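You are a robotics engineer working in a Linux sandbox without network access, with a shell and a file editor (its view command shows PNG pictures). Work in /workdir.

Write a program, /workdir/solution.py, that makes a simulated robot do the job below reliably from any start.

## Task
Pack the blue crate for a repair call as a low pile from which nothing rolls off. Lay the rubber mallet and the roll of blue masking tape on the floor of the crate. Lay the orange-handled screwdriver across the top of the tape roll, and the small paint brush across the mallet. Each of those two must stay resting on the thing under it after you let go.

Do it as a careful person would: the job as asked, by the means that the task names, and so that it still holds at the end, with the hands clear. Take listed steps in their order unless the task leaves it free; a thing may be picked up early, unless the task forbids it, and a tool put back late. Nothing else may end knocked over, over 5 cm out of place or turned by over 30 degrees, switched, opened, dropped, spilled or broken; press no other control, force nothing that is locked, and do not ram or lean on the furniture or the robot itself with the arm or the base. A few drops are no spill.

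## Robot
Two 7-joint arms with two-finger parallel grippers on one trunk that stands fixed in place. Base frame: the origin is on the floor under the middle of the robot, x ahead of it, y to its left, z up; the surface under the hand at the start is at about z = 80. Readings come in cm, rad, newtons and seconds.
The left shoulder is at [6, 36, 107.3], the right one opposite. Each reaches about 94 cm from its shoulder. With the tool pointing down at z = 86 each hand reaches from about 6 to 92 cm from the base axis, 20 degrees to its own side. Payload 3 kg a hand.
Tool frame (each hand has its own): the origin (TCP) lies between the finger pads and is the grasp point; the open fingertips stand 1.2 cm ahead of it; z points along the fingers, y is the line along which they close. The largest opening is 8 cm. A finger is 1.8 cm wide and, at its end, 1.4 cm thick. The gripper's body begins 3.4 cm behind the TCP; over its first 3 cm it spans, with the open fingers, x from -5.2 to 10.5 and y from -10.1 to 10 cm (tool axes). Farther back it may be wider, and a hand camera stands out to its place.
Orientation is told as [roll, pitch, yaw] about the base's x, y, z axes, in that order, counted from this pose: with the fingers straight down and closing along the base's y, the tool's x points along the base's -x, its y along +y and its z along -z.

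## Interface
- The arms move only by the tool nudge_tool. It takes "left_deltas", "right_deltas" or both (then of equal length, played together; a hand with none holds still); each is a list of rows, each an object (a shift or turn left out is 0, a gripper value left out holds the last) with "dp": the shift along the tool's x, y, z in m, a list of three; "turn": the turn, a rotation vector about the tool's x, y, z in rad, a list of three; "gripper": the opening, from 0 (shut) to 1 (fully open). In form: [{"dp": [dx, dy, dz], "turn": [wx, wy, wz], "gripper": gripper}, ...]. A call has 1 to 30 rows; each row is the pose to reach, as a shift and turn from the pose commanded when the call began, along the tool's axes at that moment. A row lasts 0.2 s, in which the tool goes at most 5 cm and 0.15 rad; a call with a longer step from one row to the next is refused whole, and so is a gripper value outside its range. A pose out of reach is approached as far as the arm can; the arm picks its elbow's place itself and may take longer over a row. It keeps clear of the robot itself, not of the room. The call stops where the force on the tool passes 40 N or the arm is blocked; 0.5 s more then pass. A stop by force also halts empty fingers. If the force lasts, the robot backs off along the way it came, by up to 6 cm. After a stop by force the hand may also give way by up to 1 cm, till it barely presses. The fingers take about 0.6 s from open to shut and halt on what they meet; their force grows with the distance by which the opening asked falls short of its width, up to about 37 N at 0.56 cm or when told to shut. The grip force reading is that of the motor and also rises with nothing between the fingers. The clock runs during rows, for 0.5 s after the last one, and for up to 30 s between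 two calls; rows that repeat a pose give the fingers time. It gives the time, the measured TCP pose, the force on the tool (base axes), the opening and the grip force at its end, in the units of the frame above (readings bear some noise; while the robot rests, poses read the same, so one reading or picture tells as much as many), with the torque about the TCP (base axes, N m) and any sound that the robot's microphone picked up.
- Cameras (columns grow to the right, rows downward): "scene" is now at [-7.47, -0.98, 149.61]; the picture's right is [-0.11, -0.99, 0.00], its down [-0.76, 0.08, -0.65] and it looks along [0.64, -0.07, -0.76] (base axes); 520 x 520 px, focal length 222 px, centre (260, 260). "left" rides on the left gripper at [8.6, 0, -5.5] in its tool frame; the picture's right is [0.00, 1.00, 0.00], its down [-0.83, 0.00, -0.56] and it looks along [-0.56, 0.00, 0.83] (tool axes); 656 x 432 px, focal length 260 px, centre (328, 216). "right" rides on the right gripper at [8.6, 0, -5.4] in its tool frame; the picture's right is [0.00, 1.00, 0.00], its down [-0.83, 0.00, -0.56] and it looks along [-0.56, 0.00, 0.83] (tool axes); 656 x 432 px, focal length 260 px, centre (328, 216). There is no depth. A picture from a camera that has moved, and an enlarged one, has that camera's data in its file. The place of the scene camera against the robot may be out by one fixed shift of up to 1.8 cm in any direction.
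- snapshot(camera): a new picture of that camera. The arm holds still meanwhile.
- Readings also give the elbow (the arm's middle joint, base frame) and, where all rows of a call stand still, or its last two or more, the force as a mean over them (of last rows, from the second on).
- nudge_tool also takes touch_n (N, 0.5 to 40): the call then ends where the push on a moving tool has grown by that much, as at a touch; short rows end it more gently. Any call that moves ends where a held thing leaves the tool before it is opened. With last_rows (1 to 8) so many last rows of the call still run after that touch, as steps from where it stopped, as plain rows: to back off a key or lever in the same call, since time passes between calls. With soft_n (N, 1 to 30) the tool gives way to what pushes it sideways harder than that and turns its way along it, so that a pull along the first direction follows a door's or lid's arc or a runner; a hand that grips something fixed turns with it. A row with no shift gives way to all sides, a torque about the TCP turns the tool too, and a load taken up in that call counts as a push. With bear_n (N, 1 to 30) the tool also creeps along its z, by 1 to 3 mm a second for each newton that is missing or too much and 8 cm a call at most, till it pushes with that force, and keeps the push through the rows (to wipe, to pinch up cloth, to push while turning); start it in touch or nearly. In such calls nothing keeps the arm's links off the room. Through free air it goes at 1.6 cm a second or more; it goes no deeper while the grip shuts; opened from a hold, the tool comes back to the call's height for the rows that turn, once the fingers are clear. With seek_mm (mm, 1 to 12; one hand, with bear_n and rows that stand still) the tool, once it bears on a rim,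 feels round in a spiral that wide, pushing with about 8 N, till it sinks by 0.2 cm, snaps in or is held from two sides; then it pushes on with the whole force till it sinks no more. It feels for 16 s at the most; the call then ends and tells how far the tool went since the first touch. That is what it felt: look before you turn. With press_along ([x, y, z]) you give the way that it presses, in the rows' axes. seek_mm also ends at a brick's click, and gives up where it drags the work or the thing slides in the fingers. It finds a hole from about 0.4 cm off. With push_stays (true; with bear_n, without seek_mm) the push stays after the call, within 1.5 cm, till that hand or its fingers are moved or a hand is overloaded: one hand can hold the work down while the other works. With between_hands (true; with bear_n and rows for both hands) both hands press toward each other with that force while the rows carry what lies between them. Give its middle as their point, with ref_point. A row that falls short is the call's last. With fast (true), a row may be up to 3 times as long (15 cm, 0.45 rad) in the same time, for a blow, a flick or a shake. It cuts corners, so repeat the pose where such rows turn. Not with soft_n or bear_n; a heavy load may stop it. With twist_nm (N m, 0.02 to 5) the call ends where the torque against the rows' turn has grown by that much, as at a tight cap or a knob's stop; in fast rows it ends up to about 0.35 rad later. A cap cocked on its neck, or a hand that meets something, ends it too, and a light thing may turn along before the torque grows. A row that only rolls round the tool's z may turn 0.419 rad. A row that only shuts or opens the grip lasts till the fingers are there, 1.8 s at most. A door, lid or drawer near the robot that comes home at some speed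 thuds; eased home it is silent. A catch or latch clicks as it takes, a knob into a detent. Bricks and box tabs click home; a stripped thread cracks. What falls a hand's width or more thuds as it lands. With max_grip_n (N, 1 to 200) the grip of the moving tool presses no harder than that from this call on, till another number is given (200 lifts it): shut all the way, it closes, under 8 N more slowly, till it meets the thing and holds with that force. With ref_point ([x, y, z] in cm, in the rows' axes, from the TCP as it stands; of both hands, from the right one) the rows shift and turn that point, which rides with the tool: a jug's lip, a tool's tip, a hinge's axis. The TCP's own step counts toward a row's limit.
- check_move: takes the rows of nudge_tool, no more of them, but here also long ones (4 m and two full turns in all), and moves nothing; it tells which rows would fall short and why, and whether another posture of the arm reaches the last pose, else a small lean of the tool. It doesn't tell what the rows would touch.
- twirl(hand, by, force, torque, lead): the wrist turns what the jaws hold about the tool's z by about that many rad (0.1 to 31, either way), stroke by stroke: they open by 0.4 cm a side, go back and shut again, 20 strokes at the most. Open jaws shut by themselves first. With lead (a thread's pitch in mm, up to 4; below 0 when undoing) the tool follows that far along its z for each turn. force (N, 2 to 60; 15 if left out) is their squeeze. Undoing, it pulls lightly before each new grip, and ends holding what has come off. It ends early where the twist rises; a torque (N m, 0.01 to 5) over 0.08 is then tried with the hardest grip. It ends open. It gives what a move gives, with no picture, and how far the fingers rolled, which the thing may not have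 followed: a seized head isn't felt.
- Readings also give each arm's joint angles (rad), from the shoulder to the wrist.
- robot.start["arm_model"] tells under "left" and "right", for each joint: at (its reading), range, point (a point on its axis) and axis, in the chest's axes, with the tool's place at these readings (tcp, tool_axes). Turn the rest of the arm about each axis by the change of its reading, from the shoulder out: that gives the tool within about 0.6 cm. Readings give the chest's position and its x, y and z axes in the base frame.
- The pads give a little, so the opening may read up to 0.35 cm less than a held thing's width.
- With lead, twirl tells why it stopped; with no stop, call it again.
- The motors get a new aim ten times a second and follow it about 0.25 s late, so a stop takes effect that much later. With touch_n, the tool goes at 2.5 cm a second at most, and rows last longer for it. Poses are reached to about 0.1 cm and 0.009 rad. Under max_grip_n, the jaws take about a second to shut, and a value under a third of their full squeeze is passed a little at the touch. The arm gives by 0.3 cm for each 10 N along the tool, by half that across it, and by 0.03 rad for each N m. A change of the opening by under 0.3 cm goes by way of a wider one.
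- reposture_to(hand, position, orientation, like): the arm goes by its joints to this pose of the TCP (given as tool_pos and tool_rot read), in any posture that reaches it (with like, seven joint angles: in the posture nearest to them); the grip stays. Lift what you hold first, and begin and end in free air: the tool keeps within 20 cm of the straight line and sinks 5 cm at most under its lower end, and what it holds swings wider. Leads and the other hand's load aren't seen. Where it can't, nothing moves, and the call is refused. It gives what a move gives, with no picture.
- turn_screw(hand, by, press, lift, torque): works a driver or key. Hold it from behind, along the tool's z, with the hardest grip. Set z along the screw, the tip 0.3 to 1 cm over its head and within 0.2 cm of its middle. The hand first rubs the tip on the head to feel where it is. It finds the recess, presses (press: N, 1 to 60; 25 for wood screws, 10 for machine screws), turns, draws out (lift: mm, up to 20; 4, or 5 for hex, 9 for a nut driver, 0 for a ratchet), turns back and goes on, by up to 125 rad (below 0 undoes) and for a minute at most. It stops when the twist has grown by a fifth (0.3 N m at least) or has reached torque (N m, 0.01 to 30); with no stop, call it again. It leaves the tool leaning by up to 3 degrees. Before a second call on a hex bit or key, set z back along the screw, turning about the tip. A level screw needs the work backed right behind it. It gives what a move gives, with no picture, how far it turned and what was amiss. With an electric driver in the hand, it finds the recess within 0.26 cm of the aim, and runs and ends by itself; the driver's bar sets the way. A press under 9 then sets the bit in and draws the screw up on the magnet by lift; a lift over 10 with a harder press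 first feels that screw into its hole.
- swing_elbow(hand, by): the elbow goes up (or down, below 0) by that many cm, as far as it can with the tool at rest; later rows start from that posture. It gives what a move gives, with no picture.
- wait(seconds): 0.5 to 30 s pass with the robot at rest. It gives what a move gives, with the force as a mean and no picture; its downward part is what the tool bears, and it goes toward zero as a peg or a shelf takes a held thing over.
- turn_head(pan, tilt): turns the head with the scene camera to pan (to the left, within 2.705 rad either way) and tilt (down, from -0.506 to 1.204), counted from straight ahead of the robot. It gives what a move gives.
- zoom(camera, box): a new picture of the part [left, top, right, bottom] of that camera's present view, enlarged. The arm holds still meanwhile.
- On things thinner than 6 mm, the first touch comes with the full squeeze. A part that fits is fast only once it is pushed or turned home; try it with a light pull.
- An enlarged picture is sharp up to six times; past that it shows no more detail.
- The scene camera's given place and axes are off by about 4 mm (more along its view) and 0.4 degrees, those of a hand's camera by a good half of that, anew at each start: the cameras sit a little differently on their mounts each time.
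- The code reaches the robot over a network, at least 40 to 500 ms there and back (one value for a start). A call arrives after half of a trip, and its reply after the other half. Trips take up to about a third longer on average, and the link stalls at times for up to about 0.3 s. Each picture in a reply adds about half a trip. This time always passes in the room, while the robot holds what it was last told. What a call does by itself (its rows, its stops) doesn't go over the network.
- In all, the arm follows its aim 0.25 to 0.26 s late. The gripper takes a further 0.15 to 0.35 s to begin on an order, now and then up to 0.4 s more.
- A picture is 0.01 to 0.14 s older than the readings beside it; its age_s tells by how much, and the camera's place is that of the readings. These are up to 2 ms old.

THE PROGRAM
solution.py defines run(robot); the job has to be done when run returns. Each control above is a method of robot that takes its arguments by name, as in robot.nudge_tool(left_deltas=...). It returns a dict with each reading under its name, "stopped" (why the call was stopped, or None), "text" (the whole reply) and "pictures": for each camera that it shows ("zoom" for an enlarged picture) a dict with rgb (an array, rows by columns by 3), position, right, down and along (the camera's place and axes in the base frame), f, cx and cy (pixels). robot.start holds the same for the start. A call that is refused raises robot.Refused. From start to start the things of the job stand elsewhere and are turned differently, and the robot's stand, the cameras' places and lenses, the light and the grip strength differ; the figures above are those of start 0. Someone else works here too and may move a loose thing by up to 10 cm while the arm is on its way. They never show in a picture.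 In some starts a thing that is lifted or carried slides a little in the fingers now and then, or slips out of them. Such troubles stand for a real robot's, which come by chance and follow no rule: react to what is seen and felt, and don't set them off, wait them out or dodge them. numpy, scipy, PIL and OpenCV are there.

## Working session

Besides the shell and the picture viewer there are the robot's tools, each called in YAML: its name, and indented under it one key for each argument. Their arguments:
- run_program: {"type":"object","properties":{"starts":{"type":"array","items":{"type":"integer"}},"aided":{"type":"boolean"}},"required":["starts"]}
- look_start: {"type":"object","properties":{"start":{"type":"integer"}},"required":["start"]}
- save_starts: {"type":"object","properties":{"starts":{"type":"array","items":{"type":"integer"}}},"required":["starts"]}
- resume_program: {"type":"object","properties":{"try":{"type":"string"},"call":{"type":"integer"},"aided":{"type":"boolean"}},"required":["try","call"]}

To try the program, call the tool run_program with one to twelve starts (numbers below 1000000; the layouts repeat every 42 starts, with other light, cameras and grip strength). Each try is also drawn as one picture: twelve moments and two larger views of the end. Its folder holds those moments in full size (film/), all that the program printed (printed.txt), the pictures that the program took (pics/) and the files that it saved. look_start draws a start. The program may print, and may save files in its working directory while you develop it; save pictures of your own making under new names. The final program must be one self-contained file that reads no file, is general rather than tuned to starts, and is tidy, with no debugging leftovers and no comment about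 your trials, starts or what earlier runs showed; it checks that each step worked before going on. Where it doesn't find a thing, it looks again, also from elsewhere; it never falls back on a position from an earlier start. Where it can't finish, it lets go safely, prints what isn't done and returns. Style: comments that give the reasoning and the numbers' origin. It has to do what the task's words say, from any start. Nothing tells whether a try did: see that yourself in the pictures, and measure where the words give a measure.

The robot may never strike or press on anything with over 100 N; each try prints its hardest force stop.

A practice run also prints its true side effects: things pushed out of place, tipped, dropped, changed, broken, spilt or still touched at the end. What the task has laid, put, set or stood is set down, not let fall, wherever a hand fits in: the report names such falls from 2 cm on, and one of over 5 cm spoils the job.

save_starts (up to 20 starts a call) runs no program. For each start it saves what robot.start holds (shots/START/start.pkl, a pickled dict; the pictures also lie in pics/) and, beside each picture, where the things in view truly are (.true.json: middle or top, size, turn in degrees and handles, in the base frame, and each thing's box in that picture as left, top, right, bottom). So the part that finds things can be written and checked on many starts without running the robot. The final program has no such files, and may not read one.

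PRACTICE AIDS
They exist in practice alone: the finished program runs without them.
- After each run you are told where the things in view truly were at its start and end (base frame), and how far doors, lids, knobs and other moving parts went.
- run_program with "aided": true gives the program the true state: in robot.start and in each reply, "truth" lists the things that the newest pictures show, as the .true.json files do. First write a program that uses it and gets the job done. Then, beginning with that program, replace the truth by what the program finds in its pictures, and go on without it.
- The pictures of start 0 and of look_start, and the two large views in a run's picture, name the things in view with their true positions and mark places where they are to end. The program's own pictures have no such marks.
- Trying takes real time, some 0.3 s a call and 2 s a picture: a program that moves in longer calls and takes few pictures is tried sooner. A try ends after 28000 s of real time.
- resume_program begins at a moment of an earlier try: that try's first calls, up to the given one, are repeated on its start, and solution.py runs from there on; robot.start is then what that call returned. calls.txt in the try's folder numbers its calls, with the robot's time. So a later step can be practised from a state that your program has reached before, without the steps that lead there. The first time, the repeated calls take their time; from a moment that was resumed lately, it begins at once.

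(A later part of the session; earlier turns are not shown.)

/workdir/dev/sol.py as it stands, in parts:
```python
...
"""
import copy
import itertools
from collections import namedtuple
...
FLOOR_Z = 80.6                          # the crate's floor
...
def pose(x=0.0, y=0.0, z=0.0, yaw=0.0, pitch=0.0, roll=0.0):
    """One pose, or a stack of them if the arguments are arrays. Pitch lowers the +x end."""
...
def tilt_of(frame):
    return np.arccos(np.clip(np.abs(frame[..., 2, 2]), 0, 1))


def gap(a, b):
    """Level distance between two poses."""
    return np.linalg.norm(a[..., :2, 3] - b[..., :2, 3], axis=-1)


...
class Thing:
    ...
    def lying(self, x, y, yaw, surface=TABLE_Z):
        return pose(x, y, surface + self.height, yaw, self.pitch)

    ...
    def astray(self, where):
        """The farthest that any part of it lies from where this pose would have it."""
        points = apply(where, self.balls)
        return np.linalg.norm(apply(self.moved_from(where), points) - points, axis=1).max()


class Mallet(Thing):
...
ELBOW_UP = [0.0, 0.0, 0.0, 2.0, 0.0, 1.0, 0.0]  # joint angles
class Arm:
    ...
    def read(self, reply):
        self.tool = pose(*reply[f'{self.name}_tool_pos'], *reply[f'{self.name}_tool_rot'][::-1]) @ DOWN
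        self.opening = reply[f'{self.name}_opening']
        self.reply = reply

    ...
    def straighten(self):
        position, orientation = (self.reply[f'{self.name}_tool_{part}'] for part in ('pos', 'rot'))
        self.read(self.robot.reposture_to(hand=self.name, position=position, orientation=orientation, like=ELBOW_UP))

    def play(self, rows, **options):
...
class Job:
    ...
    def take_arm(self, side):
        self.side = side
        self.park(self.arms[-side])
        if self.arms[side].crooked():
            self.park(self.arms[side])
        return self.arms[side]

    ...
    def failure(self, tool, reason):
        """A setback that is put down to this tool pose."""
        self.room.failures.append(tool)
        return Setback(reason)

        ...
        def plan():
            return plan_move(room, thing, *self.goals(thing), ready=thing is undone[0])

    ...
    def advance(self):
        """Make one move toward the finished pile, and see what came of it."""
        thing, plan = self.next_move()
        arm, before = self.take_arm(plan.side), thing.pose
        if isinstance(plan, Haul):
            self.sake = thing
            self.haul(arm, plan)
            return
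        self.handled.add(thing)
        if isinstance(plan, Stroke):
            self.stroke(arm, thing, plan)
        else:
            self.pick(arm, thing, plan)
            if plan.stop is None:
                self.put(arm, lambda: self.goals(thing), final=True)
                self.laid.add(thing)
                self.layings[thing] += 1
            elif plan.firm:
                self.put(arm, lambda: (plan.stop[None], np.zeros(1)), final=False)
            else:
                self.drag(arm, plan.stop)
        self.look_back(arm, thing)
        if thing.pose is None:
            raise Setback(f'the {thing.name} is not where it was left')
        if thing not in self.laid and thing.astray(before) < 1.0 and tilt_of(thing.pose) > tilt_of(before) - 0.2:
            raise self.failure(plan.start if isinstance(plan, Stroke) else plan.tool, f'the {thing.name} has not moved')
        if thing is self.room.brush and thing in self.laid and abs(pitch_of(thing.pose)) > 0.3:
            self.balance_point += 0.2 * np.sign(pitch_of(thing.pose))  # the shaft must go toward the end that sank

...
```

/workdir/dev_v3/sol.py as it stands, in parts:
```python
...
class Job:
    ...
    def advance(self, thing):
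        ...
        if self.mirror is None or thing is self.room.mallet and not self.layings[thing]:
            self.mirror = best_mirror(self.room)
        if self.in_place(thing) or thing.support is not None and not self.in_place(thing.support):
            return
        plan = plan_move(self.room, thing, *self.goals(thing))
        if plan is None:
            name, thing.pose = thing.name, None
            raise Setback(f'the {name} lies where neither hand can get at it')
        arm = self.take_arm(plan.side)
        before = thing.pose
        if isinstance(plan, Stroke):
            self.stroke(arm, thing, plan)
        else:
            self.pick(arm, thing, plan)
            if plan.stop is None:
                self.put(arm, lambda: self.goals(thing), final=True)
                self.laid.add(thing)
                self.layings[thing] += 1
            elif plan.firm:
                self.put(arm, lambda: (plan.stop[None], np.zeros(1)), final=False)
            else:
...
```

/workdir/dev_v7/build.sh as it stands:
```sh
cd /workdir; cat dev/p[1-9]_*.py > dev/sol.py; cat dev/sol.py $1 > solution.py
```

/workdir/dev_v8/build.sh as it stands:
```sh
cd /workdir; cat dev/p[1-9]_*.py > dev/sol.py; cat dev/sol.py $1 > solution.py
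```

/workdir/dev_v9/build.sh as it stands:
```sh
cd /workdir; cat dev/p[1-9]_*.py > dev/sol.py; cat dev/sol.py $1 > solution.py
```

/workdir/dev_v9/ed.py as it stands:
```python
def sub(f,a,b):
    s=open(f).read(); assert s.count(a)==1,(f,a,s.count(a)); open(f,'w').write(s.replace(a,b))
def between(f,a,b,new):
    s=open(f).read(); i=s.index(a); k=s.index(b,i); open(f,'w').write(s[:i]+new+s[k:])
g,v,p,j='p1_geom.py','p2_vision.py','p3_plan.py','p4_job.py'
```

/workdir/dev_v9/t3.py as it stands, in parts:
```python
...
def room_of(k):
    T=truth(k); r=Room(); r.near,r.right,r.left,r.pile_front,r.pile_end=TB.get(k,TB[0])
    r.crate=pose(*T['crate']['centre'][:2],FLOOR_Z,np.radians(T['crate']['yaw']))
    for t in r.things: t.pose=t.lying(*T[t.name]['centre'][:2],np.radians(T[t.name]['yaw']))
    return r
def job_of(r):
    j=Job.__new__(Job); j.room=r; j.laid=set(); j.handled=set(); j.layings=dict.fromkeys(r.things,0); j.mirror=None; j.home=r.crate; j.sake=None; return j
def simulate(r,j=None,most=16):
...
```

View /workdir/runs/039_start109/film.png

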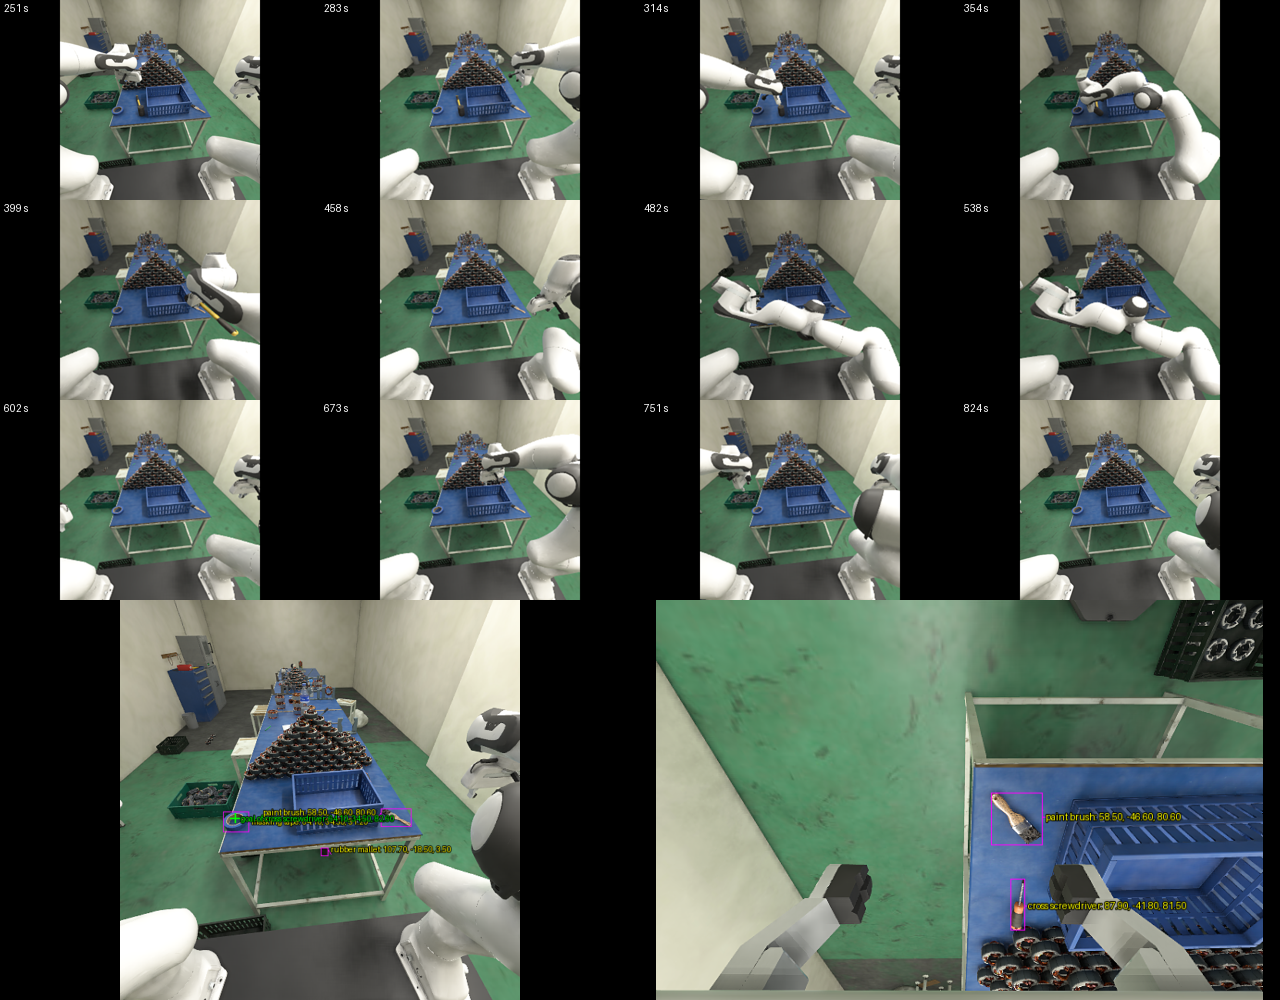

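```bash
cd /workdir/dev
bash build.sh; cp -r /workdir/dev /workdir/dev_v10; cat > t43.py <<'E'
from t3 import *
r=room_of(0); r.crate=pose(68.1,-15,FLOOR_Z,np.radians(92)); j=job_of(r)
r.crate=pose(69.15,-21.8,FLOOR_Z,np.radians(99))
for t,(x,y,a) in zip(r.things,((72,9.1,-176),(64.1,34.5,0),(87.9,-41.8,-178),(57.5,-50.4,-2))): t.pose=t.lying(x,y,np.radians(a))
ok,line,_=simulate(r,j); print(ok,line,gap(r.crate,j.home))
E
OMP_NUM_THREADS=1 PYTHONPATH=.:$PYTHONPATH python t43.py 2>&1 | tail -3; OMP_NUM_THREADS=1 PYTHONPATH=.:$PYTHONPATH python t3.py 2>&1 | cut -c1-150
```

```text
    if t is not last: line+=' | '+t.name[:3]
                                  ^^^^^^
AttributeError: 'NoneType' object has no attribute 'name'
0 (-1, -1) | mal L(11,14d*) | tap L(0,0d) | scr R(6,21d) | bru strokeR(10,28d,z81.9,8,-6) R(2,0d) 8.0
1 (1, 1) | mal liftL(6,0d->58,12,63) R(2,0d) | tap L(1,7d) | scr R(2,14d) | bru R(1,7d) 5.3
2 (-1, -1) | mal L(4,7d) | tap L(0,0d) | scr R(0,5d) | bru R(0,0d) 5.1
3 (1, 1) | mal L(2,15d) | tap L(0,0d) | scr R(2,8d) | bru R(1,0d) 5.9
4 (-1, -1) | mal liftL(5,7d->70,12,-180) R(3,7d) | tap L(1,7d) | scr R(4,9d) | bru R(1,0d) 4.9
5 (-1, 1) | mal L(3,14d) | tap L(1,7d) | scr strokeR(20,28d,z84.4,-4,-2) R(3,9d) | bru R(1,7d) 11.2
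6 (-1, -1) | mal L(4,25d) | tap L(0,0d) | bru liftR(2,7d->75,-44,126) | scr strokeR(26,48d,z84.7,-3,1) strokeR(17,48d,z81.9,-8,2) R(3,14d) | bru R(2,7
7 (-1, -1) | mal R(4,7d) | tap R(5,7d*) | scr R(3,5d) | bru R(1,0d) 3.5
8 (1, 1) | mal R(4,7d) | tap L(0,0d) | scr dragR(7,0d->66,-44,-21) R(1,5d) | bru R(1,0d) 8.3
9 (-1, -1) | mal liftL(6,7d->70,12,-67) R(2,7d) | tap R(1,0d) | scr strokeR(12,21d,z81.8,-2,-5) liftR(12,21d->66,8,166) R(2,5d) | bru R(1,0d) 14.0
10 (-1, 1) | mal L(1,7d) | tap liftL(6,21d->71,8,-108) R(1,0d) | scr R(10,9d*) | bru R(1,0d) 8.2
11 (-1, -1) | mal L(2,7d) | tap L(1,0d) | scr R(1,8d) | bru R(1,0d) 5.0
12 (-1, -1) | mal L(6,22d) | tap L(1,7d) | scr R(1,5d) | bru R(1,0d) 4.5
13 (1, -1) | mal L(1,7d) | tap L(1,7d) | scr strokeR(25,48d,z84.7,-4,-1) strokeR(16,28d,z84.7,-4,-1) R(4,11d) | bru R(1,0d) 31.3
14 (1, 1) | mal liftL(9,0d->59,12,86) R(1,7d) | tap liftL(7,21d->67,20,10) R(2,7d) | scr strokeR(13,28d,z82.1,1,-6) R(5,14d) | bru R(1,0d) 7.7
15 (1, -1) | mal R(2,0d) | tap L(3,7d) | scr R(1,8d) | bru R(1,0d) 5.2
16 (1, -1) | mal R(7,0d*) | tap L(1,0d) | scr R(9,9d*) | bru R(2,0d) 7.1
17 (-1, -1) | mal liftL(10,15d->67,20,-122) R(3,7d) | tap L(1,7d) | scr dragR(11,14d->79,-40,-146) R(2,8d) | bru R(0,0d) 7.4
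18 (1, 1) | mal L(1,7d) | tap L(3,28d) | scr R(3,14d) | bru R(2,0d) 4.7
19 (1, -1) | mal L(5,14d*) | tap L(1,7d) | scr dragR(9,7d->66,-44,-135) R(1,8d) | bru R(0,0d) 5.9
```

```bash
cd /workdir/dev; python - <<'E'
from ed import *
sub(j,"""        arm, before = self.take_arm(plan.side), thing.pose
""","""        arm = self.take_arm(plan.side)
""")
sub(j,"""        self.handled.add(thing)
        if isinstance(plan, Stroke):
""","""        before = thing.pose
        self.handled.add(thing)
        if isinstance(plan, Stroke):
""")
sub('t3.py',"line+=' | '+t.name[:3]","line+=' | '+(t.name[:3] if t else 'crate')")
E
bash build.sh; OMP_NUM_THREADS=1 PYTHONPATH=.:$PYTHONPATH python t43.py 2>&1 | tail -3; sed -n '/def advance/,/def put_aside/p' p4_job.py; awk 'length>120' sol.py
```

```text
    last=t; log.append((t,t.pose,p)); S='LR'[p.side<0]
                          ^^^^^^
AttributeError: 'NoneType' object has no attribute 'pose'
    def advance(self):
        """Make one move toward the finished pile, and see what came of it."""
        thing, plan = self.next_move()
        arm = self.take_arm(plan.side)
        if isinstance(plan, Haul):
            self.sake = thing
            self.haul(arm, plan)
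            return
        before = thing.pose
        self.handled.add(thing)
        if isinstance(plan, Stroke):
            self.stroke(arm, thing, plan)
        else:
            self.pick(arm, thing, plan)
            if plan.stop is None:
                self.put(arm, lambda: self.goals(thing), final=True)
                self.laid.add(thing)
                self.layings[thing] += 1
            elif plan.firm:
                self.put(arm, lambda: (plan.stop[None], np.zeros(1)), final=False)
            else:
                self.drag(arm, plan.stop)
        self.look_back(arm, thing)
        if thing.pose is None:
            raise Setback(f'the {thing.name} is not where it was left')
        if thing not in self.laid and thing.astray(before) < 1.0 and tilt_of(thing.pose) > tilt_of(before) - 0.2:
            raise self.failure(plan.start if isinstance(plan, Stroke) else plan.tool, f'the {thing.name} has not moved')
        if thing is self.room.brush and thing in self.laid and abs(pitch_of(thing.pose)) > 0.3:
            self.balance_point += 0.2 * np.sign(pitch_of(thing.pose))  # the shaft must go toward the end that sank

    def put_aside(self, arm):
```

```bash
cd /workdir/dev; python - <<'E'
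from ed import *
sub(j,"""        if thing not in self.laid and thing.astray(before) < 1.0 and tilt_of(thing.pose) > tilt_of(before) - 0.2:
            raise self.failure(plan.start if isinstance(plan, Stroke) else plan.tool, f'the {thing.name} has not moved')
""","""        unmoved = thing.astray(before) < 1.0 and tilt_of(thing.pose) > tilt_of(before) - 0.2
        if unmoved and isinstance(plan, Stroke):
            raise self.failure(plan.start, f'the {thing.name} did not follow the stroke')
        if unmoved and plan.stop is not None:
            raise self.failure(plan.tool, f'the {thing.name} lies as it did before')
""")
sub(j,"""        self.read(self.robot.reposture_to(hand=self.name, position=position, orientation=orientation, like=ELBOW_UP))
""","""        with contextlib.suppress(self.robot.Refused):  # then nothing has moved, and it works on as it is
            self.read(self.robot.reposture_to(hand=self.name, position=position, orientation=orientation,
                                              like=ELBOW_UP))
""")
sub(g,"import copy\n","import contextlib\nimport copy\n")
sub('t3.py',"log.append((t,t.pose,p))","log.append((t,t and t.pose,p))")
E
bash build.sh; OMP_NUM_THREADS=1 PYTHONPATH=.:$PYTHONPATH python t43.py 2>&1 | tail -3; awk 'length>120' sol.py; cp p*.py ../dev_v10/
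```

```text
True (1, 1) | mal R(5,10d) | crate haulL(0,-1,7) | tap L(0,0d) | scr strokeR(11,21d,z81.9,0,-5) dragR(9,0d->78,-48,-162) R(1,8d) | bru R(0,0d) 0.0
```

```bash
cd /workdir; ls; wc -l solution.py; python -c "import ast;ast.parse(open('solution.py').read());print('ok')"; grep -n "hook\|log(" solution.py | head; ls runs | tail -5
```

```text
dev
dev_v1
dev_v10
dev_v2
dev_v3
dev_v4
dev_v5
dev_v6
dev_v7
dev_v8
dev_v9
pics
runs
shots
solution.py
start0
1951 solution.py
ok
274:    return 0.8 * (np.median(np.log((r[blue] + 1) / b[blue])) + 0.81) if blue.mean() > 0.07 else None
287:        self.shade = np.log(g + 10)
1207:    The shut fingertips hook inside the wall that goes first, in line with the middle, so it trails straight.
1220:    hook = room.crate[:3, 3] + unit(shift) / (along / (RIM_INNER - HOOK_GAP)).max()
1221:    hands = pose(*hook[:2], RIM_Z - 1.0, around(24)) @ DOWN
035_start99
036_start109
037_start109
038_start109
039_start109
```

run_program:
  starts: [109,111,112,113,114,115,126,127,128,129,130,131]

```text
start 109: the program ran to its end; ended at 464 s after 182 calls; force stops 0; side effects: none; picture: runs/040_start109/film.png
truly, at the start (base frame, cm): rubber mallet middle [67.2, 20.0, 82.9], turned -180.0 degrees; blue crate top [68.1, -15.0, 80.6], turned 92.0 degrees; masking tape middle [64.1, 34.5, 81.2], turned -1.0 degrees; cross screwdriver middle [87.9, -41.8, 81.5], turned -178.0 degrees; paint brush middle [58.5, -46.6, 80.6], turned 41.0 degrees; blue crate middle [68.1, -15.0, 87.5], turned 92.0 degrees
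truly, at the end (base frame, cm): rubber mallet middle [72.0, -14.4, 83.5], turned 112.0 degrees; blue crate top [68.1, -15.0, 80.6], turned 92.0 degrees; masking tape middle [65.8, -23.3, 81.8], turned 0.0 degrees; cross screwdriver middle [64.3, -20.3, 84.1], turned 120.0 degrees; paint brush middle [71.0, -12.6, 84.2], turned 21.0 degrees
Trying again: the mallet slipped out of the fingers.
Trying again: the right hand caught on something as it rose.
Packed: mallet and tape on the floor of the crate, screwdriver on the tape, brush on the mallet.

start 111: the program ran to its end; ended at 299 s after 151 calls; force stops 0; side effects: none; picture: runs/040_start111/film.png
truly, at the start (base frame, cm): rubber mallet middle [65.6, 20.0, 82.9], turned -180.0 degrees; blue crate top [68.2, -8.7, 80.6], turned 98.0 degrees; masking tape middle [69.3, 33.4, 81.2], turned -170.0 degrees; cross screwdriver middle [79.6, -45.0, 81.5], turned -47.0 degrees; paint brush middle [56.1, -38.9, 80.6], turned -180.0 degrees; blue crate middle [68.2, -8.7, 87.5], turned 98.0 degrees
truly, at the end (base frame, cm): rubber mallet middle [71.9, -8.1, 83.5], turned -104.0 degrees; blue crate top [68.2, -8.7, 80.6], turned 98.0 degrees; masking tape middle [64.6, -0.9, 81.8], turned -172.0 degrees; cross screwdriver middle [63.5, -3.9, 84.1], turned -112.0 degrees; paint brush middle [71.5, -11.3, 84.3], turned 166.0 degrees
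Trying again: the brush slipped out of the fingers.
Packed: mallet and tape on the floor of the crate, screwdriver on the tape, brush on the mallet.

start 112: the program ran to its end; ended at 293 s after 143 calls; force stops 0; side effects: none; picture: runs/040_start112/film.png
truly, at the start (base frame, cm): rubber mallet middle [82.8, 20.0, 82.9], turned -180.0 degrees; blue crate top [62.8, -8.2, 80.6], turned -85.0 degrees; masking tape middle [82.8, 32.0, 81.2], turned 90.0 degrees; cross screwdriver middle [88.1, -41.6, 81.5], turned -166.0 degrees; paint brush middle [66.0, -44.2, 80.6], turned -61.0 degrees; blue crate middle [62.8, -8.2, 87.5], turned -85.0 degrees
truly, at the end (base frame, cm): rubber mallet middle [66.7, -7.8, 83.5], turned -106.0 degrees; blue crate top [62.8, -8.2, 80.6], turned -85.0 degrees; masking tape middle [59.6, -0.4, 81.8], turned 97.0 degrees; cross screwdriver middle [57.7, -2.9, 84.1], turned -126.0 degrees; paint brush middle [65.5, -11.0, 84.3], turned -16.0 degrees
Trying again: the mallet lies elsewhere now.
Packed: mallet and tape on the floor of the crate, screwdriver on the tape, brush on the mallet.

start 113: the program ran to its end; ended at 316 s after 140 calls; force stops 0; side effects: none; picture: runs/040_start113/film.png
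truly, at the start (base frame, cm): rubber mallet middle [71.0, 11.8, 82.9], turned -180.0 degrees; blue crate top [73.4, -14.9, 80.6], turned -4.0 degrees; masking tape middle [73.6, 26.1, 81.2], turned -1.0 degrees; cross screwdriver middle [80.3, -43.6, 81.5], turned 174.0 degrees; paint brush middle [60.7, -49.7, 80.6], turned 91.0 degrees; blue crate middle [73.4, -14.9, 87.5], turned -4.0 degrees
truly, at the end (base frame, cm): rubber mallet middle [74.2, -10.5, 83.5], turned -26.0 degrees; blue crate top [73.4, -14.9, 80.6], turned -4.0 degrees; masking tape middle [65.7, -16.6, 81.8], turned 4.0 degrees; cross screwdriver middle [63.5, -13.8, 84.0], turned 128.0 degrees; paint brush middle [76.9, -12.5, 84.2], turned 65.0 degrees
Packed: mallet and tape on the floor of the crate, screwdriver on the tape, brush on the mallet.

start 114: the program ran to its end; ended at 272 s after 131 calls; force stops 0; side effects: none; picture: runs/040_start114/film.png
truly, at the start (base frame, cm): rubber mallet middle [71.0, 13.5, 82.9], turned -180.0 degrees; blue crate top [77.0, -20.3, 80.6], turned 3.0 degrees; masking tape middle [62.6, 28.8, 81.2], turned -33.0 degrees; cross screwdriver middle [82.0, -51.5, 81.5], turned -180.0 degrees; paint brush middle [75.7, -45.2, 80.6], turned 174.0 degrees; blue crate middle [77.0, -20.3, 87.5], turned 3.0 degrees
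truly, at the end (base frame, cm): rubber mallet middle [76.4, -16.2, 83.5], turned -156.0 degrees; blue crate top [77.0, -20.3, 80.6], turned 3.0 degrees; masking tape middle [85.2, -22.3, 81.8], turned -93.0 degrees; cross screwdriver middle [82.7, -24.0, 84.1], turned -143.0 degrees; paint brush middle [73.7, -17.7, 84.3], turned 115.0 degrees
Packed: mallet and tape on the floor of the crate, screwdriver on the tape, brush on the mallet.

start 115: the program ran to its end; ended at 320 s after 166 calls; force stops 0; side effects: none; picture: runs/040_start115/film.png
truly, at the start (base frame, cm): rubber mallet middle [76.0, 20.7, 82.9], turned -180.0 degrees; blue crate top [68.3, -13.5, 80.6], turned 174.0 degrees; masking tape middle [61.5, 36.6, 81.2], turned -35.0 degrees; cross screwdriver middle [83.4, -41.5, 81.5], turned -144.0 degrees; paint brush middle [59.4, -39.6, 80.6], turned 155.0 degrees; blue crate middle [68.3, -13.5, 87.5], turned 174.0 degrees
truly, at the end (base frame, cm): rubber mallet middle [69.3, -9.5, 83.5], turned -27.0 degrees; blue crate top [68.3, -13.5, 80.6], turned 174.0 degrees; masking tape middle [60.5, -15.0, 81.8], turned -27.0 degrees; cross screwdriver middle [58.5, -12.5, 84.1], turned 127.0 degrees; paint brush middle [72.5, -10.3, 84.2], turned -117.0 degrees
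Trying again: the screwdriver lies elsewhere now.
Packed: mallet and tape on the floor of the crate, screwdriver on the tape, brush on the mallet.

start 126: the program ran to its end; ended at 406 s after 177 calls; force stops 0; side effects: none; picture: runs/040_start126/film.png
truly, at the start (base frame, cm): rubber mallet middle [65.9, 20.0, 82.9], turned -180.0 degrees; blue crate top [62.2, -8.6, 80.6], turned 80.0 degrees; masking tape middle [65.9, 32.0, 81.2], turned 90.0 degrees; cross screwdriver middle [97.1, -46.9, 81.5], turned 0.0 degrees; paint brush middle [59.4, -35.2, 80.6], turned -172.0 degrees; blue crate middle [62.2, -8.6, 87.5], turned 80.0 degrees; wound stator middle [104.3, 15.4, 97.2], turned -180.0 degrees; wound stator middle [104.4, 11.0, 100.9], turned 88.0 degrees; wound stator middle [104.4, 19.8, 93.5], turned 180.0 degrees; wound stator middle [104.5, 6.6, 104.6], turned 91.0 degrees; wound stator middle [104.5, 11.0, 93.5], turned 88.0 degrees; wound stator middle [104.3, 6.6, 97.2], turned 91.0 degrees; wound stator middle [104.3, 15.4, 89.8], turned 90.0 degrees; wound stator middle [104.4, 24.2, 89.8], turned 90.0 degrees; wound stator middle [104.4, 2.2, 100.9], turned 89.0 degrees; wound stator middle [104.5, 2.2, 108.3], turned 179.0 degrees
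truly, at the end (base frame, cm): rubber mallet middle [66.1, -9.4, 83.5], turned -121.0 degrees; blue crate top [62.2, -8.6, 80.6], turned 80.0 degrees; masking tape middle [61.2, -0.3, 81.8], turned 83.0 degrees; cross screwdriver middle [59.5, 2.8, 84.0], turned 120.0 degrees; paint brush middle [64.4, -13.0, 84.4], turned 151.0 degrees
Trying again: the mallet lies where neither hand can get at it.
Trying again: the mallet slipped out of the fingers.
Packed: mallet and tape on the floor of the crate, screwdriver on the tape, brush on the mallet.

start 127: the program ran to its end; ended at 431 s after 191 calls; force stops 0; side effects: none; picture: runs/040_start127/film.png
truly, at the start (base frame, cm): rubber mallet middle [71.0, 19.2, 82.9], turned 3.0 degrees; blue crate top [73.8, -13.2, 80.6], turned 148.0 degrees; masking tape middle [76.1, 32.0, 81.2], turned 90.0 degrees; cross screwdriver middle [78.3, -49.7, 81.5], turned 34.0 degrees; paint brush middle [53.3, -42.5, 80.6], turned 173.0 degrees; blue crate middle [73.8, -13.2, 87.5], turned 148.0 degrees
truly, at the end (base frame, cm): rubber mallet middle [76.0, -9.9, 83.5], turned -54.0 degrees; blue crate top [73.8, -13.2, 80.6], turned 148.0 degrees; masking tape middle [65.4, -10.9, 81.8], turned 92.0 degrees; cross screwdriver middle [65.0, -7.7, 84.1], turned 98.0 degrees; paint brush middle [78.3, -12.5, 84.3], turned -143.0 degrees
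Trying again: the mallet lies elsewhere now.
Trying again: the tape slipped out of the fingers.
Packed: mallet and tape on the floor of the crate, screwdriver on the tape, brush on the mallet.

start 128: the program ran to its end; ended at 285 s after 134 calls; force stops 0; side effects: none; picture: runs/040_start128/film.png
truly, at the start (base frame, cm): rubber mallet middle [75.9, 30.0, 82.9], turned -180.0 degrees; blue crate top [67.1, 3.1, 80.6], turned 14.0 degrees; masking tape middle [69.4, 43.8, 81.2], turned 166.0 degrees; cross screwdriver middle [87.2, -27.0, 81.5], turned -28.0 degrees; paint brush middle [58.1, -37.0, 80.6], turned 28.0 degrees; blue crate middle [67.1, 3.1, 87.5], turned 14.0 degrees
truly, at the end (base frame, cm): rubber mallet middle [66.3, 7.0, 83.5], turned -8.0 degrees; blue crate top [67.1, 3.1, 80.6], turned 14.0 degrees; masking tape middle [60.0, -0.6, 81.8], turned 164.0 degrees; cross screwdriver middle [62.8, -2.0, 84.1], turned -20.0 degrees; paint brush middle [69.7, 6.1, 84.4], turned 83.0 degrees
Packed: mallet and tape on the floor of the crate, screwdriver on the tape, brush on the mallet.

start 129: the program ran to its end; ended at 340 s after 176 calls; force stops 0; side effects: none; picture: runs/040_start129/film.png
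truly, at the start (base frame, cm): rubber mallet middle [72.2, 17.9, 82.9], turned 4.0 degrees; blue crate top [67.5, -10.1, 80.6], turned 162.0 degrees; masking tape middle [55.5, 33.8, 81.2], turned 2.0 degrees; cross screwdriver middle [86.5, -40.5, 81.5], turned -23.0 degrees; paint brush middle [66.6, -48.7, 80.6], turned -64.0 degrees; blue crate middle [67.5, -10.1, 87.5], turned 162.0 degrees
truly, at the end (base frame, cm): rubber mallet middle [69.2, -6.2, 83.5], turned -38.0 degrees; blue crate top [67.5, -10.1, 80.6], turned 162.0 degrees; masking tape middle [59.6, -10.0, 81.8], turned 10.0 degrees; cross screwdriver middle [61.1, -12.8, 84.1], turned -50.0 degrees; paint brush middle [72.2, -8.1, 84.3], turned -126.0 degrees
Trying again: the tape slipped out of the fingers.
Trying again: the left hand caught on something as it rose.
Trying again: the tape slipped out of the fingers.
Trying again: the left hand caught on something as it rose.
Trying again: the brush lies elsewhere now.
Packed: mallet and tape on the floor of the crate, screwdriver on the tape, brush on the mallet.

start 130: the program ran to its end; ended at 312 s after 159 calls; force stops 0; side effects: none; picture: runs/040_start130/film.png
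truly, at the start (base frame, cm): rubber mallet middle [81.9, 20.0, 82.9], turned -180.0 degrees; blue crate top [74.5, -16.0, 80.6], turned 2.0 degrees; masking tape middle [81.9, 32.0, 81.2], turned 90.0 degrees; cross screwdriver middle [89.3, -46.2, 81.5], turned 52.0 degrees; paint brush middle [59.9, -49.3, 80.6], turned -48.0 degrees; blue crate middle [74.5, -16.0, 87.5], turned 2.0 degrees
truly, at the end (base frame, cm): rubber mallet middle [74.1, -11.8, 83.5], turned -20.0 degrees; blue crate top [74.5, -16.0, 80.6], turned 2.0 degrees; masking tape middle [66.4, -18.7, 81.8], turned 87.0 degrees; cross screwdriver middle [63.8, -16.3, 84.0], turned 134.0 degrees; paint brush middle [77.4, -12.5, 84.3], turned -108.0 degrees
Packed: mallet and tape on the floor of the crate, screwdriver on the tape, brush on the mallet.

start 131: the program ran to its end; ended at 373 s after 175 calls; force stops 0; side effects: none; picture: runs/040_start131/film.png
truly, at the start (base frame, cm): rubber mallet middle [77.8, 15.9, 82.9], turned 9.0 degrees; blue crate top [65.1, -18.1, 80.6], turned -105.0 degrees; masking tape middle [81.9, 31.2, 81.2], turned -80.0 degrees; cross screwdriver middle [92.7, -45.8, 81.5], turned -65.0 degrees; paint brush middle [52.8, -53.5, 80.6], turned 174.0 degrees; blue crate middle [65.1, -18.1, 87.5], turned -105.0 degrees; wound stator middle [104.3, 15.4, 97.2], turned -180.0 degrees; wound stator middle [104.4, 19.8, 93.5], turned 180.0 degrees; wound stator middle [104.4, 11.0, 100.9], turned 88.0 degrees; wound stator middle [104.4, 24.2, 89.8], turned 90.0 degrees; wound stator middle [104.5, 6.6, 104.6], turned 91.0 degrees; wound stator middle [104.3, 15.4, 89.8], turned 90.0 degrees; wound stator middle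 [104.5, 11.0, 93.5], turned 88.0 degrees; wound stator middle [104.3, 6.6, 97.2], turned 91.0 degrees; wound stator middle [104.5, 28.6, 86.1], turned 91.0 degrees; wound stator middle [104.4, 19.8, 86.1], turned 90.0 degrees
truly, at the end (base frame, cm): rubber mallet middle [61.4, -17.6, 83.5], turned -84.0 degrees; blue crate top [65.1, -18.1, 80.6], turned -105.0 degrees; masking tape middle [69.7, -10.7, 81.8], turned -79.0 degrees; cross screwdriver middle [70.8, -13.8, 84.1], turned -80.0 degrees; paint brush middle [62.3, -19.9, 84.1], turned -175.0 degrees
Trying again: the mallet cannot be put there as it is held.
Packed: mallet and tape on the floor of the crate, screwdriver on the tape, brush on the mallet.
```

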